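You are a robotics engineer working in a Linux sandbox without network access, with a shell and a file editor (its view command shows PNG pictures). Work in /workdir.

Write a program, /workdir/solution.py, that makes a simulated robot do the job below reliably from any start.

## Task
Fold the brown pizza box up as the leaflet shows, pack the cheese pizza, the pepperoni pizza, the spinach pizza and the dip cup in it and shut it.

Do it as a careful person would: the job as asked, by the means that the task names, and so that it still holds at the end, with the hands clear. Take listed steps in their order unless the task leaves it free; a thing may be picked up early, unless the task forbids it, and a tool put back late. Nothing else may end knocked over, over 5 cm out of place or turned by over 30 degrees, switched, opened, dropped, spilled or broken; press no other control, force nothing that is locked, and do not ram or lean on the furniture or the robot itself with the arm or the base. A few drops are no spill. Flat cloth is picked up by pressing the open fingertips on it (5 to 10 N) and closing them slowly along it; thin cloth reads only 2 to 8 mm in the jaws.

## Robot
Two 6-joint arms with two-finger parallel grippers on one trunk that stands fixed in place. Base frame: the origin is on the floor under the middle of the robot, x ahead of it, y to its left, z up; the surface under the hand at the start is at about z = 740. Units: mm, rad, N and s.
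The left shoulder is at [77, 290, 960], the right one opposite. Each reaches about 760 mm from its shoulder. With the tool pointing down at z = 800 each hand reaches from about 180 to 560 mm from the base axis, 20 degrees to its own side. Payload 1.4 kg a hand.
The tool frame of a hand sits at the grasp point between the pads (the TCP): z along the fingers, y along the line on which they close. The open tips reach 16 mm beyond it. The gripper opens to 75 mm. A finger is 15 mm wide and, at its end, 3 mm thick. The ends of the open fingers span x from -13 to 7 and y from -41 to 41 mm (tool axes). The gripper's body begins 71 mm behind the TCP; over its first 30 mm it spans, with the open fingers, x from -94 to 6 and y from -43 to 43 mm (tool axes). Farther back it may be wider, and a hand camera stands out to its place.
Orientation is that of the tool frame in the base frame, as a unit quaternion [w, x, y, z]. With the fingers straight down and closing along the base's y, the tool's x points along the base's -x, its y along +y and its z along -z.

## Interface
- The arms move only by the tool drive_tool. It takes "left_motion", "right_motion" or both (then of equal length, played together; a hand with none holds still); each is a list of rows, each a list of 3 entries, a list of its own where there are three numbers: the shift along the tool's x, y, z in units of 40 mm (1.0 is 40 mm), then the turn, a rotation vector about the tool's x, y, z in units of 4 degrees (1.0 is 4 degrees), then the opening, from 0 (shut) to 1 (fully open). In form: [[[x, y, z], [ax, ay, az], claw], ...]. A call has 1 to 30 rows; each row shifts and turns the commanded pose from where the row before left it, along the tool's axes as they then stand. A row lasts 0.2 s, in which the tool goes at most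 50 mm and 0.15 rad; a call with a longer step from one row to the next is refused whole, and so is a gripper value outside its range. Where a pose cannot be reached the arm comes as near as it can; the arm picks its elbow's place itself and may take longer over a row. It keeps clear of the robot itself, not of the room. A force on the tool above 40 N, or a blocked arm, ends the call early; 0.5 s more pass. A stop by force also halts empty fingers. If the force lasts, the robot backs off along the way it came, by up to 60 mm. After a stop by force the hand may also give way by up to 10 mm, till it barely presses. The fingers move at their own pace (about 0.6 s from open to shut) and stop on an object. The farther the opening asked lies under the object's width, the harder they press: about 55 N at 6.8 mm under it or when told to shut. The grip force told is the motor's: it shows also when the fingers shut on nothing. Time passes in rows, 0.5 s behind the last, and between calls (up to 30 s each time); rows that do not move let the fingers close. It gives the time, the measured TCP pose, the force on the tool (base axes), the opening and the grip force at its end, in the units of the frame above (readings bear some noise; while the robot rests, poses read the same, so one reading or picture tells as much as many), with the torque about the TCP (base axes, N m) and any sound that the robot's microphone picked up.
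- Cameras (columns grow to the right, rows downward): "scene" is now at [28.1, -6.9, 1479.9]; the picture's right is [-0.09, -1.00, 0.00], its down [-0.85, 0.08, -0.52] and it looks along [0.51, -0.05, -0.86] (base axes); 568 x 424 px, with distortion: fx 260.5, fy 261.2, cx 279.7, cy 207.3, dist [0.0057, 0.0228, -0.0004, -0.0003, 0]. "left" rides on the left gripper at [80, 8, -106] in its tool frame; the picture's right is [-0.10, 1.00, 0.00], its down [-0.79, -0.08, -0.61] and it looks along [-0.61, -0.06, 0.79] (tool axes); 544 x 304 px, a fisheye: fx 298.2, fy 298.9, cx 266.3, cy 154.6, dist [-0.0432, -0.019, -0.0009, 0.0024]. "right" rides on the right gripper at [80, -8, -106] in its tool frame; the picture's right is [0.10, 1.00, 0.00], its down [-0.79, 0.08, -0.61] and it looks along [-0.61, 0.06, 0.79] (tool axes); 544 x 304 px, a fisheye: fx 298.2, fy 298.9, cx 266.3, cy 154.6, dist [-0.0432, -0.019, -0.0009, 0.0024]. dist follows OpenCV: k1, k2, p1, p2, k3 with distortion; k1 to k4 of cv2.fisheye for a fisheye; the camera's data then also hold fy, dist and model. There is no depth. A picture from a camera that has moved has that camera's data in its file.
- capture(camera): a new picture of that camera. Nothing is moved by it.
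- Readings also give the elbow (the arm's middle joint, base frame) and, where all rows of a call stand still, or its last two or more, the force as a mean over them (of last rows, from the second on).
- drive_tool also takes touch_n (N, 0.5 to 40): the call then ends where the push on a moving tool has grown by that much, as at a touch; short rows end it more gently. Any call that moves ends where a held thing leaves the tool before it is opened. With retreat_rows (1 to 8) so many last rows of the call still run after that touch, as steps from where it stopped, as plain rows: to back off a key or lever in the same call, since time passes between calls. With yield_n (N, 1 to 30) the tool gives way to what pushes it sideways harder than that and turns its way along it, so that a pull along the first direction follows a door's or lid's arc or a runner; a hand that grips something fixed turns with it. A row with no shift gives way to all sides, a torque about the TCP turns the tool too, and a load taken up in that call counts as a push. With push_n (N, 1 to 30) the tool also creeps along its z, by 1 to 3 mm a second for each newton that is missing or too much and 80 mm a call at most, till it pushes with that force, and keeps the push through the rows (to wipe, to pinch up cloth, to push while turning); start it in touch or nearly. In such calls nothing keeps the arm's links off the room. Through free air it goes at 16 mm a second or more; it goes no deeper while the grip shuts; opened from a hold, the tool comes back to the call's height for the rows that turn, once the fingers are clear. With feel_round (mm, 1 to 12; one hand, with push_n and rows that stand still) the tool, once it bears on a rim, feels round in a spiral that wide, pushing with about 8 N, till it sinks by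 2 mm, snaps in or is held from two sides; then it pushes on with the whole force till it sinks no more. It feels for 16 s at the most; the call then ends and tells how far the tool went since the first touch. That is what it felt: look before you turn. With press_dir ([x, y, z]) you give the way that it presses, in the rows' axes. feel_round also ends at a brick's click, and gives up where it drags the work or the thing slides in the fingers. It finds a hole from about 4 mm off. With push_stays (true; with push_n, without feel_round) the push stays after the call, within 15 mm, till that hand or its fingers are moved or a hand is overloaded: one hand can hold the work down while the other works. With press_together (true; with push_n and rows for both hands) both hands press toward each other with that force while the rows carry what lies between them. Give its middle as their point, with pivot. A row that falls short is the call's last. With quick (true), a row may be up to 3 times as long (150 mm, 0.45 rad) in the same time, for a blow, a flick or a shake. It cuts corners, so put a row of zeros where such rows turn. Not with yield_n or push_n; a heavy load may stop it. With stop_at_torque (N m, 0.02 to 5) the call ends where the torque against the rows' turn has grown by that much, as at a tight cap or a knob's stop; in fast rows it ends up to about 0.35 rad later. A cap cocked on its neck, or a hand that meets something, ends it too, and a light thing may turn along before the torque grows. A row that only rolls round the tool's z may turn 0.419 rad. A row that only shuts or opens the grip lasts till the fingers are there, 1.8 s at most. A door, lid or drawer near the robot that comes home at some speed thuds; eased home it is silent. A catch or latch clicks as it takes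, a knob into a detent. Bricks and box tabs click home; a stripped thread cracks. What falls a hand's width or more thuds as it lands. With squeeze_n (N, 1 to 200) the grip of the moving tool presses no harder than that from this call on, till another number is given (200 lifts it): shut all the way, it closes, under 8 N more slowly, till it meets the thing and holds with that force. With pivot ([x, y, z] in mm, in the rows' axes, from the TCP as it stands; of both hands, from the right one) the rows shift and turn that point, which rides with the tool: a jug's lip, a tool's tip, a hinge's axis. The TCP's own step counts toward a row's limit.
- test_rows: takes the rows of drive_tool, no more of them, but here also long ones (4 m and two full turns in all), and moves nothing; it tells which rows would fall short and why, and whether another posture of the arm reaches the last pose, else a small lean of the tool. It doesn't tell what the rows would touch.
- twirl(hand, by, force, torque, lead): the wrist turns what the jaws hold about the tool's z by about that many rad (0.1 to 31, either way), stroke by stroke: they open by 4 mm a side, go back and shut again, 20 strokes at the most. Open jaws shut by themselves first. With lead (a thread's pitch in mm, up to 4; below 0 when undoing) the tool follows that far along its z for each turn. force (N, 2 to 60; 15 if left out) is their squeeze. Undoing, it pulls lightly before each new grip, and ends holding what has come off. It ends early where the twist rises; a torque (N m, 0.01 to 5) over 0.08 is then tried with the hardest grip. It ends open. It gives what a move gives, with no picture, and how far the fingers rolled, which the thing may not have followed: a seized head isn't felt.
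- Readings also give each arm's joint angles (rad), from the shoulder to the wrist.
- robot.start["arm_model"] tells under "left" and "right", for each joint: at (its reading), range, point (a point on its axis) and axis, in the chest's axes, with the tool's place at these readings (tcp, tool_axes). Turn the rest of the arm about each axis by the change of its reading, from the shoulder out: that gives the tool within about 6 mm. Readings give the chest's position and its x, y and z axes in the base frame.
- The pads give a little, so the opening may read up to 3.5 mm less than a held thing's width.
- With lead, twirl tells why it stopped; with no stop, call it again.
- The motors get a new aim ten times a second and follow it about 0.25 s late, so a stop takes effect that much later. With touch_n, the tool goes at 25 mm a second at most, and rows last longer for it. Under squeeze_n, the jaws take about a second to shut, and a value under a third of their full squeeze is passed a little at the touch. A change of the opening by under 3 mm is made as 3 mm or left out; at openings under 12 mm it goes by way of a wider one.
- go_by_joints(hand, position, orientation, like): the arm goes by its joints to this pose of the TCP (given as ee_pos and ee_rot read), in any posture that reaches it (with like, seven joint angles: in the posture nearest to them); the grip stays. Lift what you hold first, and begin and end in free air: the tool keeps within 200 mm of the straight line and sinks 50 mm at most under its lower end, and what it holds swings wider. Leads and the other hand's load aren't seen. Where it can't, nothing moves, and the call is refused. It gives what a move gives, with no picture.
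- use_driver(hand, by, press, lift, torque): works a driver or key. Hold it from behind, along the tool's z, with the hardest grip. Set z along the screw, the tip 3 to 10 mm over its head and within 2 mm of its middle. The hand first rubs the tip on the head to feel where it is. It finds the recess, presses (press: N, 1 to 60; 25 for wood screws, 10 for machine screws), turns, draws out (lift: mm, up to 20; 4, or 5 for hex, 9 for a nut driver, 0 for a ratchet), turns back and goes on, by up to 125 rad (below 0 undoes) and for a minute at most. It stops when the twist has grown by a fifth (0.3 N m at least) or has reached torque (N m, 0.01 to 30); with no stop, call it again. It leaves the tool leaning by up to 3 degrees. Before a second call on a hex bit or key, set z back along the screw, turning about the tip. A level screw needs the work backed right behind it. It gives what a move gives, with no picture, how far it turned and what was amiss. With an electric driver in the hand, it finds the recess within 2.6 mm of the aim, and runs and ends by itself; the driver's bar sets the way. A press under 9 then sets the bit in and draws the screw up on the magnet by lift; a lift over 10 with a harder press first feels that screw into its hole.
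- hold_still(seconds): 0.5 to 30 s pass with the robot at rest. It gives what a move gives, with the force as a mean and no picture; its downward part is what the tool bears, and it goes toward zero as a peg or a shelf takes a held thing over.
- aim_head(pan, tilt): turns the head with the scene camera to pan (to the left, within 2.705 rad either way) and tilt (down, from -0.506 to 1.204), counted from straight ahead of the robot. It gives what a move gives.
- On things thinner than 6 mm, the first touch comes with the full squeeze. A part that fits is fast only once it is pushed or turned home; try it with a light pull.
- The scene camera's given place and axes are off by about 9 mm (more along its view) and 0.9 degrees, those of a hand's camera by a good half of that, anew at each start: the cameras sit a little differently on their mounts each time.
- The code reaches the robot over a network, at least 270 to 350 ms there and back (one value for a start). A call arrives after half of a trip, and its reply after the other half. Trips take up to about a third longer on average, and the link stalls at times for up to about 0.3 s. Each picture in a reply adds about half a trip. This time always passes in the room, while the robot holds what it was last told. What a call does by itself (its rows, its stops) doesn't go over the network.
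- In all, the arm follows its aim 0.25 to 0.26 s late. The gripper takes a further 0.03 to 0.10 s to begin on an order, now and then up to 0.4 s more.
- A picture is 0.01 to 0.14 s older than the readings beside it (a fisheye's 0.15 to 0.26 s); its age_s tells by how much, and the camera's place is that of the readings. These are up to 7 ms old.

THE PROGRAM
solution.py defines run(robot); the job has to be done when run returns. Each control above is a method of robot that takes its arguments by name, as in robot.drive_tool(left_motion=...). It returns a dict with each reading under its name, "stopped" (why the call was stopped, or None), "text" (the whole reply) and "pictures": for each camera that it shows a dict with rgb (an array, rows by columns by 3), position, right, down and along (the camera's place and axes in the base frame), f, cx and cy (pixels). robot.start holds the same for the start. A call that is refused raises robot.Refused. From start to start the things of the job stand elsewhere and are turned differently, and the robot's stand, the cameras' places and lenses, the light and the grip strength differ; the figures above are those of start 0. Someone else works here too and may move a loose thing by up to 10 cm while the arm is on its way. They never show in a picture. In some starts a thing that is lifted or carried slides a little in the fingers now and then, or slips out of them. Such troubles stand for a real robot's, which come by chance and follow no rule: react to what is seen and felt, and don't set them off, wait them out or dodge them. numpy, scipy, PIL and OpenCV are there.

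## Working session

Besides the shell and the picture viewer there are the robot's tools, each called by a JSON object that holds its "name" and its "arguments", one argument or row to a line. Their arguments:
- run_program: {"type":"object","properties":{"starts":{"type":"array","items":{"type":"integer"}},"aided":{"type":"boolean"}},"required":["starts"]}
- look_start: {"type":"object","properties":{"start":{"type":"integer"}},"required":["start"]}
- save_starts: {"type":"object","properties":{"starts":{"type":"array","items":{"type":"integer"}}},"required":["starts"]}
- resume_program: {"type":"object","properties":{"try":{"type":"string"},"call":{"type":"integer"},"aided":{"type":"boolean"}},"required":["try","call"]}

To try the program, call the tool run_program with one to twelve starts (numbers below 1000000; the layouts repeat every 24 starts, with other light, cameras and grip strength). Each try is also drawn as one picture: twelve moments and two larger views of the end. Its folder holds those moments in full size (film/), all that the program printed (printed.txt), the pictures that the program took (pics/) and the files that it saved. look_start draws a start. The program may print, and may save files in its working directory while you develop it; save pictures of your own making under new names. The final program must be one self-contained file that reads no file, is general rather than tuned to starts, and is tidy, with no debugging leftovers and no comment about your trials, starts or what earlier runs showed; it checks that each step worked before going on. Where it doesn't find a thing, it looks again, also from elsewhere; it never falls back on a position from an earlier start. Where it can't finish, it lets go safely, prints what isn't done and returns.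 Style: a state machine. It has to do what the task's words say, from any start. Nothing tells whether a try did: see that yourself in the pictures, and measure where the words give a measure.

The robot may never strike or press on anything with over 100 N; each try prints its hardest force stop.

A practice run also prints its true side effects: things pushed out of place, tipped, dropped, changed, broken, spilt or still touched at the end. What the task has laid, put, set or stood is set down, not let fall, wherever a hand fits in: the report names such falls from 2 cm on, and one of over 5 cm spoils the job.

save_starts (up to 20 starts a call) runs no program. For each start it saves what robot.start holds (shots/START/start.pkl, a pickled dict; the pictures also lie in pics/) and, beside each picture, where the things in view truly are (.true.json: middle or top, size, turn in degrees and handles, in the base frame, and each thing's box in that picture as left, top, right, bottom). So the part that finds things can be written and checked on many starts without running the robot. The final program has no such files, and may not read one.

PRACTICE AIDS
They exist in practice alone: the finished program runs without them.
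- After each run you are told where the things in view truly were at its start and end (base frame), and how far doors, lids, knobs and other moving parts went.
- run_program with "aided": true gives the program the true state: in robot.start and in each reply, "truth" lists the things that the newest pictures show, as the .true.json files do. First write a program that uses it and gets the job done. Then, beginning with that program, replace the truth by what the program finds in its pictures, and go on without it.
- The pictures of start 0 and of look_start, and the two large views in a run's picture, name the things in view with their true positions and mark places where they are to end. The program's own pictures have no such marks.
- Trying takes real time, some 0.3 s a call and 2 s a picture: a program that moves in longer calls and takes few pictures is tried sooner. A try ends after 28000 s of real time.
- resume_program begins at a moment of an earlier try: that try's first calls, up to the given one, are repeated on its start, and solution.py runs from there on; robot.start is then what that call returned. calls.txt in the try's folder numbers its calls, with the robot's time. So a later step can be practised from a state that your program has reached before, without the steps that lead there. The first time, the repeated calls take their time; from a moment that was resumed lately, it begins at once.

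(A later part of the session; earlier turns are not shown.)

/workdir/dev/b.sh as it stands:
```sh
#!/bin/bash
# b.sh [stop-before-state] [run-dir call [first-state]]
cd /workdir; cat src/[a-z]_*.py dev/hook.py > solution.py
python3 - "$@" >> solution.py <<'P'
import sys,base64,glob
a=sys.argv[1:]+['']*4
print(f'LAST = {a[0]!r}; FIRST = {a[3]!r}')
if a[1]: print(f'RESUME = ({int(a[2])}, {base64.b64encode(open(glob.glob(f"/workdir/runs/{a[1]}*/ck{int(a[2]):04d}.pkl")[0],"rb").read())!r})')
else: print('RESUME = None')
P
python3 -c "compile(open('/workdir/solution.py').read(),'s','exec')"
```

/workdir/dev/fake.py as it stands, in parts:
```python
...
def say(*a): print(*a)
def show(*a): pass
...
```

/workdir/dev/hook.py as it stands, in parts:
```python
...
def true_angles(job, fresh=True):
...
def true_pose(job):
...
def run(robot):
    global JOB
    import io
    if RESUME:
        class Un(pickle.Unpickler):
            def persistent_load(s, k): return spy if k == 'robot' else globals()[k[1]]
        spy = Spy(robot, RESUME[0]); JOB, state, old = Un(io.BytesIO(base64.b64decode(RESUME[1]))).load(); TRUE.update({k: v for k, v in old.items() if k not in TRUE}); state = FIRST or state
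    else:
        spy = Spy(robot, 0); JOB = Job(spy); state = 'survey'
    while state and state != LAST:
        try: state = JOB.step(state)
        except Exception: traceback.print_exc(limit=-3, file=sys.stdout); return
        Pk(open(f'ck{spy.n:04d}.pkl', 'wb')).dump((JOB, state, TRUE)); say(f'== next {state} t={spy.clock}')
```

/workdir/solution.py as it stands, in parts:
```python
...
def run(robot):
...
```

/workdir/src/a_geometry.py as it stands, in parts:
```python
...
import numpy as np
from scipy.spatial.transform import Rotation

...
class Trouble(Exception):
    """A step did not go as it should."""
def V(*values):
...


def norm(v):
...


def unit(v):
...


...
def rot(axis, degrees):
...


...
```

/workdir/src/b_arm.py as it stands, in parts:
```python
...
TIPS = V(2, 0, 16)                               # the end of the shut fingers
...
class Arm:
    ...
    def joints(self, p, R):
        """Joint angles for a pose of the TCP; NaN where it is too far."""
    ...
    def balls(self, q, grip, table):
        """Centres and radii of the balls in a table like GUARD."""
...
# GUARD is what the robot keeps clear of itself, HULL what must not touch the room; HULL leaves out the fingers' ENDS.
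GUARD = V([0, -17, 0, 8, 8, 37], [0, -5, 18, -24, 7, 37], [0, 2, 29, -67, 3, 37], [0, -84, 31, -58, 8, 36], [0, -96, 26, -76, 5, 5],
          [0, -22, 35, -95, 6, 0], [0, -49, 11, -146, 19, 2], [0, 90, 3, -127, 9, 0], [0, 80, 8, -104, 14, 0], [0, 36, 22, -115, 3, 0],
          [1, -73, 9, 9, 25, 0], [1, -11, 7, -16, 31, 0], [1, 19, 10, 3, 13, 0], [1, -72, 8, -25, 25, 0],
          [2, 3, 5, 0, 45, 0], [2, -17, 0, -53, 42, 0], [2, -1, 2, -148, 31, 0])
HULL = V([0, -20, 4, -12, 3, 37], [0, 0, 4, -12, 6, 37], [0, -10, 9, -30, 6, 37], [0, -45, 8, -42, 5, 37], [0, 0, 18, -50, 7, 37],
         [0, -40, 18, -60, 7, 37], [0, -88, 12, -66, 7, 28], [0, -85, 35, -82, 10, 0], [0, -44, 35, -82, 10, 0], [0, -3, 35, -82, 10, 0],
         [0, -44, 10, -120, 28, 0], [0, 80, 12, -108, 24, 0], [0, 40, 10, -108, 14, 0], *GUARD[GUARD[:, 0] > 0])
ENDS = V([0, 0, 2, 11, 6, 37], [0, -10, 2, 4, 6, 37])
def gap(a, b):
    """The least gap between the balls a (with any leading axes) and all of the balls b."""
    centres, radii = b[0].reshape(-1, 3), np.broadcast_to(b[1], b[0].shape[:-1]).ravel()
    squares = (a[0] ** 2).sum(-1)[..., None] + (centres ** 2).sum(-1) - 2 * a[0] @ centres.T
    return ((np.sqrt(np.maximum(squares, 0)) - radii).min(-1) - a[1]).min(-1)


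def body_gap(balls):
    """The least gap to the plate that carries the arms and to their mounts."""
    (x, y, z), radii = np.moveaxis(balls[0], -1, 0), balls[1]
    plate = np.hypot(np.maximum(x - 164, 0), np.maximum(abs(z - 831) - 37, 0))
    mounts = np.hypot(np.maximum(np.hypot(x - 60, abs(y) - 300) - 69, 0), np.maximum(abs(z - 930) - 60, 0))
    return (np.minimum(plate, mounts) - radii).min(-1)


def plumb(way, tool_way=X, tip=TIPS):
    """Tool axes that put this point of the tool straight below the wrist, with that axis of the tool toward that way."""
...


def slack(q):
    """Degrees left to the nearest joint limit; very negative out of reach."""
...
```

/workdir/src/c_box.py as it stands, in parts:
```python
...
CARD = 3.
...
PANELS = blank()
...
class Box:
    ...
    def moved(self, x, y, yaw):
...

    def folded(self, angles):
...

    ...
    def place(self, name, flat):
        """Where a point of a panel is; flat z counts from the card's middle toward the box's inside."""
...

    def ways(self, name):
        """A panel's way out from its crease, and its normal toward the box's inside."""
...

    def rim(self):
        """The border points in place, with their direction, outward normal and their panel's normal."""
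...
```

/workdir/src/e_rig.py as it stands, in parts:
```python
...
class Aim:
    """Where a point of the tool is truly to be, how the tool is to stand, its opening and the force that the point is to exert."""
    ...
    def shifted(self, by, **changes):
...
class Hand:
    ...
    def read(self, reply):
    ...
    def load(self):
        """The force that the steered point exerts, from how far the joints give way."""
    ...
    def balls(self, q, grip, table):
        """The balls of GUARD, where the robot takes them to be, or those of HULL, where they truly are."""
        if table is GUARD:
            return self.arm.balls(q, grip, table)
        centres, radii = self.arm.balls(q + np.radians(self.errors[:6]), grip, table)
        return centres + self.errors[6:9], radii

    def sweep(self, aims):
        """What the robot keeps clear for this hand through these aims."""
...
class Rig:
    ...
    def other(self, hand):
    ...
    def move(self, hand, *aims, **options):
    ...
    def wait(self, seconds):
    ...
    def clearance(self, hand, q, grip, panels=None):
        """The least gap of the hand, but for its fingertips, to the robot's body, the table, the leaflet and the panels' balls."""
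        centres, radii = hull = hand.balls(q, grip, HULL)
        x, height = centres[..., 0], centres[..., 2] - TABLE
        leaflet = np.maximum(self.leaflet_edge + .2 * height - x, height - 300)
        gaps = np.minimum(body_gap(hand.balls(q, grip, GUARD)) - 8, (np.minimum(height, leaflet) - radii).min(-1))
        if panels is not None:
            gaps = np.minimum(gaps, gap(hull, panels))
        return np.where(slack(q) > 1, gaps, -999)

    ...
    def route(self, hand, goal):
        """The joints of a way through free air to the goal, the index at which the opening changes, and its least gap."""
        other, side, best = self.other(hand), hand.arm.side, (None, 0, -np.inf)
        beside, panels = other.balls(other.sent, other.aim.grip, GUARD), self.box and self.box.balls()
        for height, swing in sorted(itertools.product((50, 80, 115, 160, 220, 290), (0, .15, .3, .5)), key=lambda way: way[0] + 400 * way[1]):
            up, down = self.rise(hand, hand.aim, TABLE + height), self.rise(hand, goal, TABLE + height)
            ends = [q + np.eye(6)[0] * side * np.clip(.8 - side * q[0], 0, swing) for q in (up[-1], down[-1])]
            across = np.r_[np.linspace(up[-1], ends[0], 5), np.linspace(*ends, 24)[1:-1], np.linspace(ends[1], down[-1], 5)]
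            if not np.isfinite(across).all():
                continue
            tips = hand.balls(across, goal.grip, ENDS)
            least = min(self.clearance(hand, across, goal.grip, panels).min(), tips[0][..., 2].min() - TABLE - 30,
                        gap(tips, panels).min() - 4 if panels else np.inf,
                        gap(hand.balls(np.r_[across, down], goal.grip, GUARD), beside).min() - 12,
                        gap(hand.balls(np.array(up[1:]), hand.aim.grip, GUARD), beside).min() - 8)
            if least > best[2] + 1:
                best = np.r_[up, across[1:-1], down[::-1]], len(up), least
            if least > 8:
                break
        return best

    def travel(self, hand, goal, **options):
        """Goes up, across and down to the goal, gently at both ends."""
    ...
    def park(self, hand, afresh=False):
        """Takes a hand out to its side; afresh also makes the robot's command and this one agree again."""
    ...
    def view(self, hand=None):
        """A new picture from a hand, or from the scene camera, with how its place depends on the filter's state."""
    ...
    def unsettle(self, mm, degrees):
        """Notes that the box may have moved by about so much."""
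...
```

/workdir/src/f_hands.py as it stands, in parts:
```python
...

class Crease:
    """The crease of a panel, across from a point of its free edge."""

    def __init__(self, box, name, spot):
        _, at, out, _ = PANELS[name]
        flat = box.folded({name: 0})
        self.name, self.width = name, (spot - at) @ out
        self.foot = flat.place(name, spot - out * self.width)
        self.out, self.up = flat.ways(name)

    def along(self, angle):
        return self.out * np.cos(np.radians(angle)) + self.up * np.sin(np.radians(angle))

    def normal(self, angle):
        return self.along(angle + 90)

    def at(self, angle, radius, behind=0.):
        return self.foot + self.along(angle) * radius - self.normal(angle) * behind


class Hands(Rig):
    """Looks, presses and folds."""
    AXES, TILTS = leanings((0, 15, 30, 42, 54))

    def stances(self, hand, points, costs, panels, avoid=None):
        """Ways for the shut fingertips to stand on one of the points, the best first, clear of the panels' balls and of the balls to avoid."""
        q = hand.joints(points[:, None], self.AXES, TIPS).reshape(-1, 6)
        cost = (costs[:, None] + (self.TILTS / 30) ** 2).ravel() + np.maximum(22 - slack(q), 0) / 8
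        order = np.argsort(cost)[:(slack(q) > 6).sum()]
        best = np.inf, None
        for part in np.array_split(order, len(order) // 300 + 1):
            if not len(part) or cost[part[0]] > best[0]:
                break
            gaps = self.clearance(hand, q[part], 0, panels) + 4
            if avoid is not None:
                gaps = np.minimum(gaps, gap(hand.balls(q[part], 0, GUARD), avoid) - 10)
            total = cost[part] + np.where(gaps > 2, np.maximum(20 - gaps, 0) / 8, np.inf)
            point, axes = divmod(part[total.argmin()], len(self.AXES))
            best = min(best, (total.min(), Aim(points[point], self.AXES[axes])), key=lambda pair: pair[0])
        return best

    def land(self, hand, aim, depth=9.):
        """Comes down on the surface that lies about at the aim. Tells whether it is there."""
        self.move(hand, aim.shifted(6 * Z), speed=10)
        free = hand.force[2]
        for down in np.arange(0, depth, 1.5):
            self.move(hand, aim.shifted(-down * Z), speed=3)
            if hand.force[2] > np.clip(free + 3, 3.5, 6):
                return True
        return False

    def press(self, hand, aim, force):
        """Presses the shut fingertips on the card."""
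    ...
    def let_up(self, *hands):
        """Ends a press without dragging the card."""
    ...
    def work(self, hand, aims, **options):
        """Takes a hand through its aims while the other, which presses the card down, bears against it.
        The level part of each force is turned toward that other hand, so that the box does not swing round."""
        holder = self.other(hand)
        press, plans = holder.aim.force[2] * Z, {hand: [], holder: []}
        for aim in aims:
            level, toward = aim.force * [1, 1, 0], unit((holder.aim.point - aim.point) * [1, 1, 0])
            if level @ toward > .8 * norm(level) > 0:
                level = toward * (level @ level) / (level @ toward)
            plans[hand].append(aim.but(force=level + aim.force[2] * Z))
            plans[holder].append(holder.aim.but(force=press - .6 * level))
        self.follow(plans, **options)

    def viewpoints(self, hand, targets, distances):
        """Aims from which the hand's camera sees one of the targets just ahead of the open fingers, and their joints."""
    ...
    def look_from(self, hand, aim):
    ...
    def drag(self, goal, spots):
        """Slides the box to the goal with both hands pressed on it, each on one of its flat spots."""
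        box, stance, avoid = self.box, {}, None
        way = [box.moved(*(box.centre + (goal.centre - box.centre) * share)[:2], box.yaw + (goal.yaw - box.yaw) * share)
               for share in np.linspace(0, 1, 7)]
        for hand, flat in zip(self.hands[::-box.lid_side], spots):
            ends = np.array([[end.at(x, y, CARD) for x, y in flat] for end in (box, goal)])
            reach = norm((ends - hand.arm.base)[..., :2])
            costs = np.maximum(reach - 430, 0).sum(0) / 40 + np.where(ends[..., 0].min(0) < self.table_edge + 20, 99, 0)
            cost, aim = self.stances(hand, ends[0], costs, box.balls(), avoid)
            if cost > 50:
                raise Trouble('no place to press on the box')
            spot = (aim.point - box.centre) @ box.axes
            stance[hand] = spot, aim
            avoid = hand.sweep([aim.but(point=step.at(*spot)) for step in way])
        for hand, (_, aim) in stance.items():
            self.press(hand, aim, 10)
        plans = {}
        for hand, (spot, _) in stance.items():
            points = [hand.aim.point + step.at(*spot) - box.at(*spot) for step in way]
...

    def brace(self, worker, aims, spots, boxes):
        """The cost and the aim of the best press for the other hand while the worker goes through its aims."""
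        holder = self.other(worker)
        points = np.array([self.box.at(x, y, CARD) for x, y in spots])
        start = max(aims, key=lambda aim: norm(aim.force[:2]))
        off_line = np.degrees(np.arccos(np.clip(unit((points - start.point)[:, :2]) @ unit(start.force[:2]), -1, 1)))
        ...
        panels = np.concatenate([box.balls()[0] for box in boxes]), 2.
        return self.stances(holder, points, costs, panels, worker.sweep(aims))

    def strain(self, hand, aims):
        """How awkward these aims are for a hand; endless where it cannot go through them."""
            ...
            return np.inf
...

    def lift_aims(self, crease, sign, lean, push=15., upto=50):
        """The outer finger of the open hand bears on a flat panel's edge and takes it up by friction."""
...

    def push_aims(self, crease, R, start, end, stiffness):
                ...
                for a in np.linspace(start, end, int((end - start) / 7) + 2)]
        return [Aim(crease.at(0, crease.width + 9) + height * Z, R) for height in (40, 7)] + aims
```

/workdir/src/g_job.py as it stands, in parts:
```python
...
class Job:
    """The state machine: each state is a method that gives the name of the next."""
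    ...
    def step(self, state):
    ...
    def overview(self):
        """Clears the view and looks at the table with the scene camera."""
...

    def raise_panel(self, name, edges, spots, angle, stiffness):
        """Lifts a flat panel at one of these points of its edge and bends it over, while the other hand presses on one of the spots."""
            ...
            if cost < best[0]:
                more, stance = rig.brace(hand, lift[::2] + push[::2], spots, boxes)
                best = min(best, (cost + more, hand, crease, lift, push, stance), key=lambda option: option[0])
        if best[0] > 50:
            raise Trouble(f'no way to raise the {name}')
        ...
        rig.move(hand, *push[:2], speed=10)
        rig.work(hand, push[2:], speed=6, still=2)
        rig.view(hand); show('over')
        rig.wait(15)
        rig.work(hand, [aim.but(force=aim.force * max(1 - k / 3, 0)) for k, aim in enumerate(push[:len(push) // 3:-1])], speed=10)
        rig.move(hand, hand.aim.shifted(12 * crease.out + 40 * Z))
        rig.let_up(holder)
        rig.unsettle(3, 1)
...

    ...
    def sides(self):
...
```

```bash
cd /workdir; python3 - <<'P'
s=open('/workdir/src/b_arm.py').read()
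a=s.index("GUARD = V("); b=s.index("HULL = V(")
s=s[:a]+'''GUARD = V([0, -16, 3, 5, 6, 37], [0, -9, 21, -21, 4, 37], [0, 1, 28, -61, 4, 37], [0, -87, 22, -58, 11, 36], [0, -94, 19, -83, 6, 5],
          [0, -20, 41, -96, 4, 0], [0, -46, 0, -156, 31, 2], [0, 89, 0, -131, 8, 0], [0, 86, 7, -108, 5, 0], [0, 28, 10, -117, 2, 0],
          [1, -74, 7, 7, 25, 0], [1, -12, 5, -34, 35, 0], [1, 16, 18, -4, 12, 0], [1, -71, 4, -21, 28, 0],
          [2, 1, 6, 4, 43, 0], [2, 21, 17, -4, 26, 0], [2, 12, 6, -46, 23, 0], [2, -18, 0, -41, 40, 0], [2, -28, 0, -104, 34, 0],
          [2, -33, 7, -150, 33, 0], [2, -47, 36, -210, 53, 0], [2, -3, 30, -252, 49, 0])
'''+s[b:]
s=s.replace("*GUARD[GUARD[:, 0] > 0])","*GUARD[10:19])")
open('/workdir/src/b_arm.py','w').write(s)
s=open('/workdir/src/e_rig.py').read()
s=s.replace("gaps = np.minimum(body_gap(hand.balls(q, grip, GUARD)) - 8,","gaps = np.minimum(body_gap(hand.balls(q, grip, GUARD[:19])) - 8,")
s=s.replace("        if table is GUARD:\n","        if table is not HULL and table is not ENDS:\n")
s=s.replace("""        \"\"\"The balls of GUARD, where the robot takes them to be, or those of HULL, where they truly are.\"\"\"
        if table is not HULL and table is not ENDS:
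            return self.arm.balls(q, grip, table)
""","""        \"\"\"The balls of GUARD, where the robot takes them to be, or those of another table, where they truly are.\"\"\"
        if table is GUARD:
            return self.arm.balls(q, grip, table)
""").replace("body_gap(hand.balls(q, grip, GUARD[:19]))","body_gap(hand.arm.balls(q, grip, GUARD[:19]))")
s=s.replace("beside).min() - 12,","beside).min() - 14,").replace("beside).min() - 8)","beside).min() - 10)")
open('/workdir/src/e_rig.py','w').write(s)
s=open('/workdir/src/f_hands.py').read()
s=s.replace("avoid) - 10)","avoid) - 14)")
open('/workdir/src/f_hands.py','w').write(s)
P
cat > /tmp/t.py <<'E'
exec(open('/workdir/dev/fake.py').read())
job,state=load('031',96)
def insp(s,name): s.overview(); s.rig.box.angles[name]=85
Job.inspect=insp
import cProfile
t=time.time(); cProfile.run('job.sides()','/tmp/prof'); print(job.rig.robot.t,job.rig.robot.n,time.time()-t)
import pstats; pstats.Stats('/tmp/prof').sort_stats('cumtime').print_stats(12)
E
python3 /tmp/t.py | cut -c1-150 | head -30
```

```text
far side 2.3191085686541766 right [ 91.5 -60.    1.5] [-0.04, 0.31, -0.95] holder [-70. -60.   3.] [0.17, -0.42, -0.89]
near side 2.215032932490094 left [-91.5 -60.    1.5] [0.19, -0.25, -0.95] holder [ 50. -80.   3.] [-0.17, 0.42, -0.89]
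   guard 39 1 8
   guard 39 2 -5
   guard 39 3 -5
   guard 40 0 -4
   guard 40 1 -3
   guard 40 2 -2
   guard 40 3 -1
   guard 40 4 0
   guard 40 5 1
   guard 40 6 2
   guard 40 7 6
147.80000000000004 42 22.568432331085205
Mon Dec 28 03:00:01 2026    /tmp/prof

         9137762 function calls (9136895 primitive calls) in 22.566 seconds

   Ordered by: cumulative time
   List reduced from 304 to 12 due to restriction <12>

   ncalls  tottime  percall  cumtime  percall filename:lineno(function)
        1    0.000    0.000   22.566   22.566 {built-in method builtins.exec}
        1    0.000    0.000   22.566   22.566 <string>:1(<module>)
        1    0.002    0.002   22.566   22.566 <string>:107(sides)
        2    0.004    0.002   22.563   11.282 <string>:60(raise_panel)
       19    0.003    0.000   17.080    0.899 <string>:158(brace)
       19    0.046    0.002   16.219    0.854 <string>:36(stances)
      881   14.512    0.016   15.706    0.018 <string>:78(gap)
     1753    0.045    0.000    5.845    0.003 <string>:170(clearance)
```

```bash
cd /workdir; python3 - <<'P'
s=open('/workdir/src/b_arm.py').read()
a=s.index("    centres, radii = b[0].reshape"); b=s.index("def body_gap")
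s=s[:a]+'''    distances = cdist(a[0].reshape(-1, 3), b[0].reshape(-1, 3)) - np.broadcast_to(b[1], b[0].shape[:-1]).ravel()
    return (distances.min(1).reshape(a[0].shape[:-1]) - a[1]).min(-1)


'''+s[b:]
open('/workdir/src/b_arm.py','w').write(s)
s=open('/workdir/src/a_geometry.py').read()
s=s.replace("from scipy.spatial.transform","from scipy.spatial.distance import cdist\nfrom scipy.spatial.transform")
open('/workdir/src/a_geometry.py','w').write(s)
s=open('/workdir/src/f_hands.py').read()
s=s.replace("def stances(self, hand, points, costs, panels, avoid=None):","def stances(self, hand, points, costs, panels, avoid=None, limit=50.):").replace("best = np.inf, None\n","best = limit, None\n")
s=s.replace("def brace(self, worker, aims, spots, boxes):","def brace(self, worker, aims, spots, boxes, limit):").replace("panels, worker.sweep(aims))","panels, worker.sweep(aims), limit)").replace("            if cost > 50:\n","            if aim is None:\n").replace("cost, aim = self.stances(","_, aim = self.stances(")
s=s.replace("for height in (40, 7)] + aims","for height in (40, 7)] + aims + [Aim(crease.at(60, crease.width + 8) + height * Z, R) for height in (0, 25)]")
open('/workdir/src/f_hands.py','w').write(s)
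s=open('/workdir/src/g_job.py').read()
s=s.replace("best = np.inf,","best = 20,").replace("lift[::2] + push[::2], spots, boxes)","lift[::3] + push[-1::-3] + push[-3:], spots, boxes, best[0] - cost)").replace("if best[0] > 50:","if best[0] >= 20 - 1e-6:")
s=s.replace("push[2:], speed=6","push[2:-2], speed=6").replace("enumerate(push[:len(push) // 3:-1])], speed=10)\n        rig.move(hand, hand.aim.shifted(12 * crease.out + 40 * Z))\n","enumerate(push[-3:len(push) // 3:-1])] + push[-2:], speed=10)\n        rig.park(hand)\n")
open('/workdir/src/g_job.py','w').write(s)
P
python3 /tmp/t.py | cut -c1-150 | head -8;  dev/b.sh front_ears 031 96
```

```text
far side 2.3191085686541766 right [ 91.5 -60.    1.5] [-0.04, 0.31, -0.95] holder [-70. -60.   3.] [0.17, -0.42, -0.89]
near side 3.0108912647602812 left [-91.5   0.    1.5] [0.19, -0.25, -0.95] holder [ 50. -40.   3.] [-0.0, 0.35, -0.94]
   guard 37 16 8
   guard 37 17 8
Traceback (most recent call last):
  File "/tmp/t.py", line 6, in <module>
    t=time.time(); cProfile.run('job.sides()','/tmp/prof'); print(job.rig.robot.t,job.rig.robot.n,time.time()-t)
                   ~~~~~~~~~~~~^^^^^^^^^^^^^^^^^^^^^^^^^^^
    return _pyprofile._Utils(Profile).run(statement, filename, sort)
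           ~~~~~~~~~~~~~~~~~~~~~~~~~~~~~~^^^^^^^^^^^^^^^^^^^^^^^^^^^
    prof.run(statement)
    ~~~~~~~~^^^^^^^^^^^
    return self.runctx(cmd, dict, dict)
           ~~~~~~~~~~~^^^^^^^^^^^^^^^^^
    exec(cmd, globals, locals)
    ~~~~^^^^^^^^^^^^^^^^^^^^^^
  File "<string>", line 1, in <module>
  File "<string>", line 109, in sides
  File "<string>", line 96, in raise_panel
  File "<string>", line 230, in park
  File "<string>", line 215, in travel
Trouble: no free way for the left hand
```

{"name": "resume_program", "arguments": {
  "try": "031_start4",
  "call": 96,
  "aided": true
}}

```text
start 4: the program ran to its end; ended at 351 s after 52 calls; force stops 0; side effects: none; picture: runs/034_start4/film.png
truly, at the start (base frame, mm): brown pizza box middle [466.0, -72.0, 741.0], turned 5.0 degrees; cheese pizza middle [469.0, 381.0, 760.0], turned -53.0 degrees; brown pizza box inside top [466.0, -70.0, 743.0], turned 5.0 degrees; pepperoni pizza middle [594.0, -483.0, 760.0], turned 113.0 degrees; spinach pizza middle [548.0, 441.0, 760.0], turned 27.0 degrees; dip cup middle [498.0, -454.0, 762.0], turned 73.0 degrees; brown pizza box left front ear middle [362.0, -204.0, 741.0], turned to -0.0 degrees (shut 90.0, open 0.0); brown pizza box left side middle [351.0, -82.0, 741.0], turned to 0.0 degrees (shut 90.0, open 0.0); brown pizza box front wall middle [477.0, -192.0, 741.0], turned to -0.0 degrees (shut 90.0, open 0.0); brown pizza box wall top middle [479.0, -219.0, 741.0], turned to -0.0 degrees (shut 90.0, open 0.0); brown pizza box inner wall middle [482.0, -246.0, 741.0], turned to 0.0 degrees (shut 90.0, open 0.0); brown pizza box left back ear middle [340.0, 37.0, 741.0], turned to 0.0 degrees (shut 90.0, open 0.0); brown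 pizza box right front ear middle [592.0, -183.0, 741.0], turned to -0.0 degrees (shut 90.0, open 0.0); brown pizza box back wall middle [454.0, 49.0, 741.0], turned to -0.0 degrees (shut 90.0, open 0.0); brown pizza box right side middle [581.0, -61.0, 741.0], turned to 0.0 degrees (shut 90.0, open 0.0); brown pizza box lid flap middle [433.0, 274.0, 741.0], turned to 0.0 degrees (shut 90.0, open 0.0)
truly, at the end (base frame, mm): brown pizza box middle [398.0, -88.0, 742.0], turned 2.0 degrees; cheese pizza middle [469.0, 381.0, 760.0], turned -53.0 degrees; brown pizza box inside top [398.0, -87.0, 743.0], turned 2.0 degrees; pepperoni pizza middle [594.0, -483.0, 760.0], turned 113.0 degrees; spinach pizza middle [548.0, 441.0, 760.0], turned 27.0 degrees; dip cup middle [498.0, -454.0, 762.0], turned 73.0 degrees; serving board middle [508.0, 411.0, 746.0], turned -53.0 degrees; serving board middle [546.0, -468.0, 746.0], turned 73.0 degrees; brown pizza box lid flap middle [388.0, 259.0, 742.0], turned to 0.0 degrees (shut 90.0, open 0.0); brown pizza box inner wall middle [403.0, -264.0, 742.0], turned to -0.0 degrees (shut 90.0, open 0.0); brown pizza box left front ear middle [306.0, -214.0, 765.0], turned to -1.1 degrees (shut 90.0, open 0.0); brown pizza box wall top middle [402.0, -237.0, 742.0], turned to -0.0 degrees (shut 90.0, open 0.0); brown pizza box front wall middle [401.0, -209.0, 742.0], turned to 0.1 degrees (shut 90.0, open 0.0)
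truly, parts that move: brown pizza box left front ear turns from 90 (shut) to 0 (open) degrees: -0 at the start, -4.2 to -0 on the way, -1.1 at the end; brown pizza box left side turns from 90 (shut) to 0 (open) degrees: 0 at the start, 0 to 136.5 on the way, 81.2 at the end; brown pizza box front wall turns from 90 (shut) to 0 (open) degrees: -0 at the start, -0 to 0.1 on the way, 0.1 at the end; brown pizza box wall top turns from 90 (shut) to 0 (open) degrees: -0 at the start, -0 to -0 on the way, -0 at the end; brown pizza box inner wall turns from 90 (shut) to 0 (open) degrees: 0 at the start, 0 to 0 on the way, -0 at the end; brown pizza box left back ear turns from 90 (shut) to 0 (open) degrees: 0 at the start, -4.2 to 0 on the way, -1.1 at the end; brown pizza box right front ear turns from 90 (shut) to 0 (open) degrees: -0 at the start, -0 to -0 on the way, -0 at the end; brown pizza box back wall turns from 90 (shut) to 0 (open) degrees: -0 at the start, -0 to -0 on the way, 0 at the end
#96 far side 2.3191085686541766 right [ 91.5 -60.    1.5] [-0.04, 0.31, -0.95] holder [-70. -60.   3.] [0.17, -0.42, -0.89]
#111 lifted TRUE [398. -87.   1.] 0 {'far side': 36}
#113 let go TRUE [398. -87.   1.] 0 {'far side': 14}
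#116 over TRUE [398. -87.   1.] 0 {'far side': 15}
#122 rest TRUE [398. -88.   1.] 0 {}
#122 near side 2.5876832042393265 right [-91.5  30.    1.5] [0.18, 0.26, -0.95] holder [50. 60.  3.] [-0.33, -0.57, -0.75]
#137 lifted TRUE [398. -88.   2.] 0 {'near side': 48, 'far side': 15}
#139 let go TRUE [398. -88.   2.] 0 {'near side': 22, 'far side': 15}
#142 over TRUE [398. -88.   2.] 0 {'near front ear': -2, 'near side': 136, 'near back ear': -2, 'far side': 15}
#148 rest TRUE [398. -88.   2.] 0 {}
#148 == next front_ears t=350.5
```

```bash
cd /workdir; cat $(ls -d runs/*/ | tail -1)detail.txt | grep -v " land " | cut -c1-170
```

```text
#101 press l aim [-70.  -60.    6.4] off [-0.3  1.7 -2.7] f [  0.    0.  -15.6] load [ -0.9   1.  -12.6] F [ 0.6  0.3 15.6] w 0.0
#102 press l aim [-70.  -60.    3.7] off [-3.3  5.7 -4.6] f [  0.   0. -26.] load [ -0.1   0.  -23.5] F [-1.7  1.3 26.8] w 0.0
#103 press l aim [-70.  -60.   -0.8] off [-4.2  7.5 -5.1] f [  0.   0. -26.] load [ -0.   -0.1 -23.3] F [-0.6  1.7 28.1] w 0.0
#109 raise_panel r aim [140.  -60.   -4.5] off [-6.2 -1.  -0.3] f [-15.  -0.   0.] load [-13.3   0.2  -1.5] F [10.8 -1.2  7.5] w 75.0
#109 raise_panel l aim [-70.  -60.   -0.8] off [ 1.1  6.1 -2.1] f [  9.   0. -26.] load [  8.   -0.8 -23.9] F [-7.6  3.4 28.6] w 0.0
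#110 raise_panel r aim [122.7 -60.   32.7] off [ 2.6 -1.2 -8.2] f [-15.  -0.  -7.] load [-19.2  -0.8   8.8] F [14.7 -0.9  0.4] w 75.0
#110 raise_panel l aim [-70.  -60.   -0.8] off [ 1.2  6.1 -2.3] f [  9.   0. -26.] load [  7.7  -0.5 -22.7] F [-9.4  2.6 28. ] w 0.0
#112 raise_panel r aim [147.7 -60.   32.7] off [0.4 1.9 1.9] f [0. 0. 0.] load [ 0.4 -0.4 -2.1] F [-7.9 -1.1  0.9] w 75.0
#112 raise_panel l aim [-70.  -60.   -0.8] off [-5.   6.5 -4.2] f [  0.   0. -26.] load [  0.3  -0.3 -23.6] F [-0.5  2.6 27.8] w 0.0
#114 raise_panel r aim [149.  -60.    8.5] off [-2.6  1.4  3.1] f [0. 0. 0.] load [ 2.1  0.1 -5.8] F [-1.5  1.   1.9] w 0.0
#115 raise_panel r aim [ 66.1 -60.   28. ] off [-37.1  -8.5 -12.8] f [-6.2 -0.  -7.4] load [-0.2  0.4  2.1] F [ 4.3  0.6 -2.2] w 0.0
#115 raise_panel l aim [-70.  -60.   -0.8] off [-2.   6.6 -3.3] f [  3.7   0.  -26. ] load [  3.7  -0.7 -24.6] F [-3.3  2.5 27.1] w 0.0
#118 raise_panel r aim [119.8 -60.   75.4] off [-0.3  0.1 -2.1] f [0. 0. 0.] load [-1.1 -0.6  3.3] F [ 2.9  1.  -2.4] w 0.0
#118 raise_panel l aim [-70.  -60.   -0.8] off [-4.7  6.5 -4.7] f [  0.   0. -26.] load [  1.   -1.1 -25.4] F [-1.8  3.4 27.2] w 0.0
#120 let_up l aim [-70.  -60.   29.2] off [ 1.9 -0.3 -3.6] f [0. 0. 0.] load [-1.7  1.1  5.7] F [-0.1  0.3 -3.6] w 0.0
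#127 press l aim [50.  60.   7.3] off [-0.7  1.3 -2.3] f [  0.    0.  -15.6] load [  0.1  -0.7 -15.8] F [-4.9  3.3 12. ] w 0.0
#128 press l aim [50. 60.  5.] off [-1.7  1.7 -2.7] f [  0.   0. -26.] load [  0.1  -0.8 -26.1] F [ 3.3  1.6 23. ] w 0.0
#129 press l aim [50.  60.   2.3] off [-2.1  1.9 -0.8] f [  0.   0. -26.] load [  0.1  -1.1 -26.9] F [ 0.2  2.7 25.7] w 0.0
#135 raise_panel r aim [-140.    30.    -4.5] off [6.1 3.8 2.8] f [15.   2.4  0. ] load [14.   2.8 -6.2] F [-15.   -4.9   2. ] w 75.0
#135 raise_panel l aim [50.  60.   2.3] off [-6.9  1.6 -1.3] f [ -9.   -1.4 -26. ] load [ -7.8  -1.6 -25.5] F [ 9.   3.2 24.8] w 0.0
#136 raise_panel r aim [-122.7   30.    32.7] off [3.2 3.4 0.5] f [15.   2.6 -7. ] load [13.8  1.5 -4.2] F [-13.   -0.9   0.3] w 75.0
#136 raise_panel l aim [50.  60.   2.3] off [-6.9  1.5 -1.8] f [ -9.   -1.6 -26. ] load [ -7.6  -1.6 -24.9] F [ 4.8  5.6 26. ] w 0.0
#138 raise_panel r aim [-147.7   30.    32.7] off [-2.3 -1.6 -0.6] f [0. 0. 0.] load [ 0.2 -0.1  1.5] F [ 3.6  2.9 -2.3] w 74.6
#138 raise_panel l aim [50.  60.   2.3] off [-2.5  1.5 -0.8] f [  0.   0. -26.] load [  0.2  -0.9 -27.1] F [ 1.9  2.2 25. ] w 0.0
#140 raise_panel r aim [-149.    30.     8.5] off [-0.8 -2.4  1.7] f [0. 0. 0.] load [ 0.3  1.3 -7.3] F [ 0.2 -0.6  1.8] w 0.0
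#141 raise_panel r aim [-66.1  30.   28. ] off [2.6 1.2 1.1] f [ 6.2  1.6 -7.4] load [ 5.1  1.  -8. ] F [-8.  -4.6  6.1] w 0.0
#141 raise_panel l aim [50.  60.   2.3] off [-4.3  1.3 -1.6] f [ -3.7  -1.  -26. ] load [ -2.9  -1.6 -26. ] F [ 5.6  2.2 25.6] w 0.0
#144 raise_panel r aim [-119.8   30.    75.4] off [-1.   0.2 -1.1] f [0. 0. 0.] load [-0.5 -1.3  4.4] F [ 0.2  1.2 -3.5] w 0.0
#144 raise_panel l aim [50.  60.   2.3] off [-2.1  1.3 -0.3] f [  0.   0. -26.] load [ -0.3  -0.8 -27.5] F [-0.2  3.5 25.4] w 0.0
#146 let_up l aim [50.  60.  32.3] off [ 1.3 -1.8 -3.4] f [0. 0. 0.] load [0.4 0.3 0.4] F [ 3.3 -1.9 -2.1] w 0.0
```

```bash
cd /workdir; python3 - <<'P'
s=open('/workdir/src/f_hands.py').read()
a=s.index("    def lift_aims(")
s=s[:a]+'''    def hover(self, aim):
        return aim.shifted(Z * max(self.box.rim()[0][:, 2].max() + 12 - aim.point[2], 20), force=0 * Z)
'''
s=s.replace('''class Crease:
    """The crease of a panel, across from a point of its free edge."""
''','''class Crease:
    """The crease of a panel, across from a point of its free edge."""
    SPRING = .04     # N mm for each degree that it is bent from its rest and each mm of its length
''').replace("""        self.out, self.up = flat.ways(name)
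""","""        self.out, self.up = flat.ways(name)
        self.length = np.ptp(PANELS[name][3] @ np.cross(out, Z)[:2])
        self.rest = box.angles[name]
""").replace('''

class Hands(Rig):''','''
    def moment(self, angle):
        """What it takes to bend it so far: it springs, and beyond a limit it also takes a set."""
        return self.SPRING * self.length * np.clip(angle - self.rest, 0, .4 * angle + 7)

    def scoop(self, sign, lean, end, push=15.):
        """Aims by which the outer finger of the open hand takes a panel up from the table and bends it over.
        It bears on the edge till friction has raised it, then slides down the panel's back."""
        def aim(angle, shift=0 * Z, bears=1):
            grip = np.interp(angle, (55, 100), (1, .45))
            tip = V(4, 37.5 * grip * sign, 16)
            below = np.interp(angle, (45, 90), (min(1.5 + self.width * np.sin(np.radians(self.rest)), 12), 12))
            point = self.at(angle, self.width) - below * Z if angle < 90 else self.at(angle, self.width - 12, 1.5)
            edge = np.interp(angle, (40, 90), (push if self.rest < 10 else 4, 0))
            force = self.normal(angle) * self.moment(angle) / (self.width - 12 * (angle > 85)) - edge * self.along(angle)
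            force = force + Z * np.interp(angle, (0, 4, 45, 70), (0, 5, 5, 0))
            return Aim(point + shift, lean @ plumb(self.out, sign * Y, tip), grip, tip, force * bears)
        start = self.rest if self.rest > 10 else 0
        back = np.linspace(end, .6 * end - 18, 6)
        return ([aim(start, (8 + start / 10) * self.out, 0), aim(start)],
                [aim(angle) for angle in np.arange(end, start + 2, -6)[::-1]],
                [aim(angle, bears=max(1 - k / 3, 0)) for k, angle in enumerate(back)] + [aim(back[-1], 5 * self.out + 25 * Z, 0)])

    def swing(self, R, end):
        """Aims by which the shut fingertips push an upright ear round its crease."""
        def aim(angle, off=0., bears=1):
            normal = self.normal(angle)
            point = self.at(angle, 34, off + 1.5) - 18 * Z
            reach = (V([-12, 5, 0], [-12, -5, 0], [7, 6, 0], [7, -6, 0]) - TIPS) @ R.T @ normal
            return Aim(point - normal * reach.max(), R, force=normal * bears * self.moment(angle) / 34)
        back = np.linspace(end, .6 * end - 22, 6)
        return ([aim(self.rest, 9, 0)], [aim(angle) for angle in np.arange(end, self.rest - 1, -8)[::-1]],
                [aim(angle, bears=max(1 - k / 3, 0)) for k, angle in enumerate(back)] + [aim(back[-1], 2, 0).shifted(32 * Z)])


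class Hands(Rig):''')
a=s.index("    def stances("); b=s.index("    def land(")
s=s[:a]+'''    def stances(self, hand, points, costs, panels, avoid=None, limit=50., grip=0.):
        """The cost and the aim of the best way for the fingertips to stand on one of the points, clear of the panels' balls
        and of the balls to avoid. Open fingers both stand."""
        level = abs(self.AXES[:, 2, 1]) * grip < .01
        R, tilts = self.AXES[level], self.TILTS[level]
        q = hand.joints(points[:, None], R, TIPS).reshape(-1, 6)
        cost = (costs[:, None] + (tilts / 30) ** 2).ravel() + np.maximum(22 - slack(q), 0) / 8
        order = np.argsort(cost)[:(slack(q) > 6).sum()]
        best = limit, None
        for part in np.array_split(order, len(order) // 200 + 1):
            if not len(part) or cost[part[0]] > best[0]:
                break
            gaps = self.clearance(hand, q[part], grip, panels) + 2
            if avoid is not None:
                gaps = np.minimum(gaps, gap(hand.balls(q[part], grip, GUARD), avoid) - 14)
            total = cost[part] + np.where(gaps > 2, np.maximum(20 - gaps, 0) / 8, np.inf)
            point, axes = divmod(part[total.argmin()], len(R))
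            best = min(best, (total.min(), Aim(points[point], R[axes], grip)), key=lambda pair: pair[0])
        return best

'''+s[b:]
a=s.index("    def brace("); b=s.index("    def strain(")
s=s[:a]+'''    def brace(self, worker, aims, spots, boxes, limit, grip):
        """The cost and the aim of the best press for the other hand while the worker goes through its aims.
        Shut fingertips have to stand in the line of the push."""
        points = np.array([self.box.at(x, y, CARD) for x, y in spots])
        start = max(aims, key=lambda aim: norm(aim.force[:2]))
        off_line = np.degrees(np.arccos(np.clip(unit((points - start.point)[:, :2]) @ unit(start.force[:2]), -1, 1))) * (not grip)
        costs = (off_line / 16) ** 2 + norm(points - start.point) / 150
        costs[(points[:, 0] < self.table_edge + 15 + 35 * grip) | (off_line > 33)] = np.inf
        panels = np.concatenate([box.balls()[0] for box in boxes]), 2.
        return self.stances(self.other(worker), points, costs, panels, worker.sweep(aims), limit, grip)

'''+s[b:]
s=s.replace("            if level @ toward > .8 * norm(level) > 0:","            if not holder.aim.grip and level @ toward > .8 * norm(level) > 0:")
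a=s.index("    def hover(")
s=s[:a]+'''    def team(self, options, spots, boxes, grip=0.):
        """Of the options (cost, hand, parts of its aims), the best together with a press of the other hand on one of the spots."""
        best = 20., None
        options = [(cost + self.strain(hand, sum(parts, [])[::2]), hand, parts) for cost, hand, parts in options]
        for cost, hand, parts in sorted(options, key=lambda option: option[0])[:16]:
            if cost + 1 < best[0]:
                aims = sum((part[::-3] for part in parts), [parts[0][0], parts[0][0].shifted(25 * Z)])
                more, stance = self.brace(hand, aims, spots, boxes, best[0] - cost, grip)
                if stance:
                    best = cost + more, (hand, parts, stance)
        if best[1] is None:
            raise Trouble('the two hands find no room')
        hand, parts, stance = best[1]
        say('team', round(best[0], 1), hand.name, (parts[0][0].point - self.box.centre) @ self.box.axes, parts[0][0].R[:, 2].round(2).tolist(), 'holder', (stance.point - self.box.centre) @ self.box.axes, stance.R[:, 2].round(2).tolist())
        return best[1]

    def leans(self, hand, point):
        """Turns that tilt the tool outward, to reach farther, each with its cost."""
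        axis = np.cross(unit((point - hand.arm.base) * [1, 1, 0]), Z)
        return [((tilt / 12) ** 2, rot(axis, tilt)) for tilt in (0, 10, 20)]

    def bend(self, hand, parts, stance, press, lands, dwell):
        """One hand presses the card down; the other comes to a panel, bends it, dwells and lets it go."""
        holder, (come, go, back) = self.other(hand), parts
        self.park(hand)
        self.press(holder, stance, press)
        self.travel(hand, come[0].shifted(22 * Z))
        if lands:
            self.land(hand, come[0], 6)
        else:
            self.move(hand, come[0], speed=8)
        drop = hand.aim.point - come[0].point
        self.work(hand, [aim.shifted(drop) for aim in come[-1:]], speed=3)
        self.work(hand, [aim.shifted(drop * max(1 - k / 10, 0)) for k, aim in enumerate(go)], speed=6, still=2)
        self.view(hand); show('over')
        self.wait(dwell)
        self.work(hand, back, speed=10)
        self.let_up(holder) if False else None
        self.park(hand)
        self.let_up(holder)
        self.unsettle(3, 1)
'''
open('/workdir/src/f_hands.py','w').write(s)
s=open('/workdir/src/g_job.py').read()
a=s.index("    def raise_panel(")
s=s[:a]+'''    def raise_panel(self, name, edges, spots, angle):
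        """Takes a panel up at one of these points of its edge and bends it over, while the other hand presses on one of the spots."""
        rig = self.rig
        creases = [Crease(rig.box, name, V(*edge, 0)) for edge in edges]
        options = [(cost, hand, crease.scoop(sign, lean, angle)) for hand in rig.hands for crease in creases
                   for cost, lean in rig.leans(hand, crease.foot) for sign in (1, -1)]
        team = rig.team(options, spots, [rig.box.folded({name: a}) for a in (45, 90, angle)])
        rig.bend(*team, press=26, lands=rig.box.angles[name] < 10, dwell=15)
        rig.box.angles[name] = .66 * (angle - 11)

    def turn_ear(self, name, angle):
        rig = self.rig
        toward = PANELS[name][2][1]
        crease = Crease(rig.box, name, V(138 * np.sign(PANELS[name][3][0, 0]), 127 * toward, 0))
        options = [(cost, hand, crease.swing(lean @ plumb(way), angle)) for hand in rig.hands
                   for cost, lean in rig.leans(hand, crease.foot) for way in rot(Z, np.arange(0, 360, 45))[:, :, 0]]
        spots = [(x, -toward * y) for x in range(-40, 41, 20) for y in range(0, 81, 20)]
        team = rig.team(options, spots, [rig.box.folded({name: a}) for a in (90, angle)], grip=.8)
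        rig.bend(*team, press=16, lands=False, dwell=15)
        rig.box.angles[name] = .66 * (angle - 11)

    def inspect(self, name):
        rig = self.rig
        for hand in rig.hands:
            aims, q = rig.viewpoints(hand, [rig.box.at(0, 0, 30), rig.box.place(name, V(*PANELS[name][3].mean(0), 0))], (250,))
            rig.look_from(hand, max(aims, key=lambda aim: -(aim.R @ hand.mount[1])[2, 2])); show('rest')
            rig.park(hand)
        self.overview()
        rig.box.angles.update(true_angles(self, False))
        rig.box = rig.box.moved(*true_pose(self) + V(-2.8, 1.4, 0))

    def sides(self):
        for name, sign in (('far side', 1), ('near side', -1)):
            if self.rig.box.angles[name] < 76:
                self.raise_panel(name, [(140 * sign, y) for y in (-60, -30, 0, 30, 60)], [(x * sign, y) for x in range(-70, 31, 20) for y in range(-80, 81, 20)], 142)
                self.inspect(name)
                return 'sides'
        return 'front_ears'

    def front_ears(self):
        for name in ('far front ear', 'near front ear'):
            if self.rig.box.angles[name] < 60:
                self.turn_ear(name, 152)
                self.inspect(name)
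                return 'front_ears'
        return 'front'
'''
open('/workdir/src/g_job.py','w').write(s)
s=open('/workdir/dev/hook.py').read()
s=s.replace("    while state and state != LAST:\n","    count = 0\n    while state and state != LAST and (count := count + 1) <= MOST:\n")
open('/workdir/dev/hook.py','w').write(s)
s=open('/workdir/dev/b.sh').read()
s=s.replace("import sys,base64,glob","import sys,base64,glob,os\nprint('MOST =',os.environ.get('MOST',99))")
open('/workdir/dev/b.sh','w').write(s)
P
sed -i '/if False else None/d' src/f_hands.py
cat > /tmp/t.py <<'E'
exec(open('/workdir/dev/fake.py').read())
job,state=load('031',96)
def insp(s,name): s.overview()
Job.inspect=insp
t=time.time()
while state!='front': state=job.step(state); print(state,job.rig.robot.t,job.rig.robot.n,time.time()-t)
E
python3 /tmp/t.py
```

```text
team 2.3 right [148. -60.   0.] [-0.04, 0.31, -0.95] holder [-70. -60.   3.] [0.25, -0.25, -0.94]
sides 64.2 17 2.272830009460449
team 2.6 left [-148.   30.    0.] [0.28, -0.38, -0.88] holder [30. 20.  3.] [-0.17, 0.42, -0.89]
   guard 32 2 8
sides 127.79999999999998 34 12.22004222869873
front_ears 127.79999999999998 34 12.220064640045166
team 1.1 right [ 114.6 -127.    28.7] [0.25, -0.0, -0.97] holder [20. 80.  3.] [0.25, -0.0, -0.97]
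front_ears 185.34999999999994 50 13.145312309265137
team 1.2 right [-116.3 -127.    28.6] [0.17, -0.17, -0.97] holder [40. 80.  3.] [0.25, -0.0, -0.97]
front_ears 242.8999999999999 66 14.264424800872803
front 242.8999999999999 66 14.264450550079346
```

```bash
cd /workdir; MOST=6 dev/b.sh front 031 96
```

```text
(no output)
```

{"name": "resume_program", "arguments": {
  "try": "031_start4",
  "call": 96,
  "aided": true
}}

```text
start 4: the program ran to its end; ended at 396 s after 73 calls; force stops 1, the hardest at 40 N; side effects: pizza box is still touched; picture: runs/035_start4/film.png
truly, at the start (base frame, mm): brown pizza box middle [466.0, -72.0, 741.0], turned 5.0 degrees; cheese pizza middle [469.0, 381.0, 760.0], turned -53.0 degrees; brown pizza box inside top [466.0, -70.0, 743.0], turned 5.0 degrees; pepperoni pizza middle [594.0, -483.0, 760.0], turned 113.0 degrees; spinach pizza middle [548.0, 441.0, 760.0], turned 27.0 degrees; dip cup middle [498.0, -454.0, 762.0], turned 73.0 degrees; brown pizza box left front ear middle [362.0, -204.0, 741.0], turned to -0.0 degrees (shut 90.0, open 0.0); brown pizza box left side middle [351.0, -82.0, 741.0], turned to 0.0 degrees (shut 90.0, open 0.0); brown pizza box front wall middle [477.0, -192.0, 741.0], turned to -0.0 degrees (shut 90.0, open 0.0); brown pizza box wall top middle [479.0, -219.0, 741.0], turned to -0.0 degrees (shut 90.0, open 0.0); brown pizza box inner wall middle [482.0, -246.0, 741.0], turned to 0.0 degrees (shut 90.0, open 0.0); brown pizza box left back ear middle [340.0, 37.0, 741.0], turned to 0.0 degrees (shut 90.0, open 0.0); brown pizza box right front ear middle [592.0, -183.0, 741.0], turned to -0.0 degrees (shut 90.0, open 0.0); brown pizza box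 back wall middle [454.0, 49.0, 741.0], turned to -0.0 degrees (shut 90.0, open 0.0); brown pizza box right side middle [581.0, -61.0, 741.0], turned to 0.0 degrees (shut 90.0, open 0.0); brown pizza box lid flap middle [433.0, 274.0, 741.0], turned to 0.0 degrees (shut 90.0, open 0.0)
truly, at the end (base frame, mm): brown pizza box middle [400.0, -87.0, 741.0], turned 2.0 degrees; cheese pizza middle [469.0, 381.0, 760.0], turned -53.0 degrees; brown pizza box inside top [400.0, -85.0, 743.0], turned 2.0 degrees; pepperoni pizza middle [594.0, -483.0, 760.0], turned 113.0 degrees; spinach pizza middle [548.0, 441.0, 760.0], turned 27.0 degrees; dip cup middle [498.0, -454.0, 762.0], turned 73.0 degrees; brown pizza box left side middle [285.0, -90.0, 742.0], turned to 0.7 degrees (shut 90.0, open 0.0); brown pizza box left front ear middle [288.0, -212.0, 742.0], turned to 0.0 degrees (shut 90.0, open 0.0); brown pizza box right side middle [516.0, -83.0, 742.0], turned to 0.1 degrees (shut 90.0, open 0.0); brown pizza box right front ear middle [519.0, -206.0, 742.0], turned to 0.6 degrees (shut 90.0, open 0.0); brown pizza box front wall middle [404.0, -207.0, 742.0], turned to 0.3 degrees (shut 90.0, open 0.0); brown pizza box wall top middle [404.0, -235.0, 742.0], turned to -0.2 degrees (shut 90.0, open 0.0); brown pizza box inner wall middle [405.0, -262.0, 742.0], turned to -0.1 degrees (shut 90.0, open 0.0); brown pizza box left back ear middle [281.0, 30.0, 742.0], turned to 0.0 degrees (shut 90.0, open 0.0); brown pizza box right back ear middle [512.0, 37.0, 742.0], turned to 0.3 degrees (shut 90.0, open 0.0); brown pizza box back wall middle [397.0, 34.0, 741.0], turned to -0.0 degrees (shut 90.0, open 0.0)
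truly, parts that move: brown pizza box left front ear turns from 90 (shut) to 0 (open) degrees: -0 at the start, -0 to -0 on the way, 0 at the end; brown pizza box left side turns from 90 (shut) to 0 (open) degrees: 0 at the start, 0 to 0.7 on the way, 0.7 at the end; brown pizza box front wall turns from 90 (shut) to 0 (open) degrees: -0 at the start, -0 to 0.3 on the way, 0.3 at the end; brown pizza box wall top turns from 90 (shut) to 0 (open) degrees: -0 at the start, -0.2 to -0 on the way, -0.2 at the end; brown pizza box inner wall turns from 90 (shut) to 0 (open) degrees: 0 at the start, -0.1 to 0 on the way, -0.1 at the end; brown pizza box left back ear turns from 90 (shut) to 0 (open) degrees: 0 at the start, 0 to 0 on the way, 0 at the end; brown pizza box right front ear turns from 90 (shut) to 0 (open) degrees: -0 at the start, -0 to 1.2 on the way, 0.6 at the end; brown pizza box back wall turns from 90 (shut) to 0 (open) degrees: -0 at the start, -0 to -0 on the way, -0 at the end
#96 team 2.3 right [148. -60.   0.] [-0.04, 0.31, -0.95] holder [-70. -60.   3.] [0.25, -0.25, -0.94]
#112 over TRUE [398. -87.   1.] 0 {}
#119 rest TRUE [398. -87.   1.] 0 {}
#123 rest TRUE [398. -87.   1.] 0 {}
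#125 == next sides t=273.5
#125 team 2.3 right [148. -60.   0.] [-0.04, 0.31, -0.95] holder [-70. -60.   3.] [0.25, -0.25, -0.94]
#141 over TRUE [398. -87.   1.] 0 {}
#148 rest TRUE [399. -87.   1.] 0 {}
#152 rest TRUE [399. -87.   1.] 0 {}
#154 == next sides t=361.3
#154 team 2.3 right [148.  -60.   -0.1] [-0.04, 0.31, -0.95] holder [-70. -60.   3.] [0.25, -0.25, -0.94]
Traceback (most recent call last):
  File "solution.py", line 1156, in follow_hook
    try: _follow(self, plans, *a, **k)
         ~~~~~~~^^^^^^^^^^^^^^^^^^^^^^
  File "solution.py", line 629, in follow
    self.play(paths, still, **options)
    ~~~~~~~~~^^^^^^^^^^^^^^^^^^^^^^^^^
  File "solution.py", line 617, in play
    raise Trouble(f'a move ended early: {reply["stopped"] or reply["text"]}')
<run_path>.Trouble: a move ended early: stopped in row 12 (left hand): the force on the tool passed its limit at 40 N (the readings are from after the stop); the commanded pose is now the measured one
```

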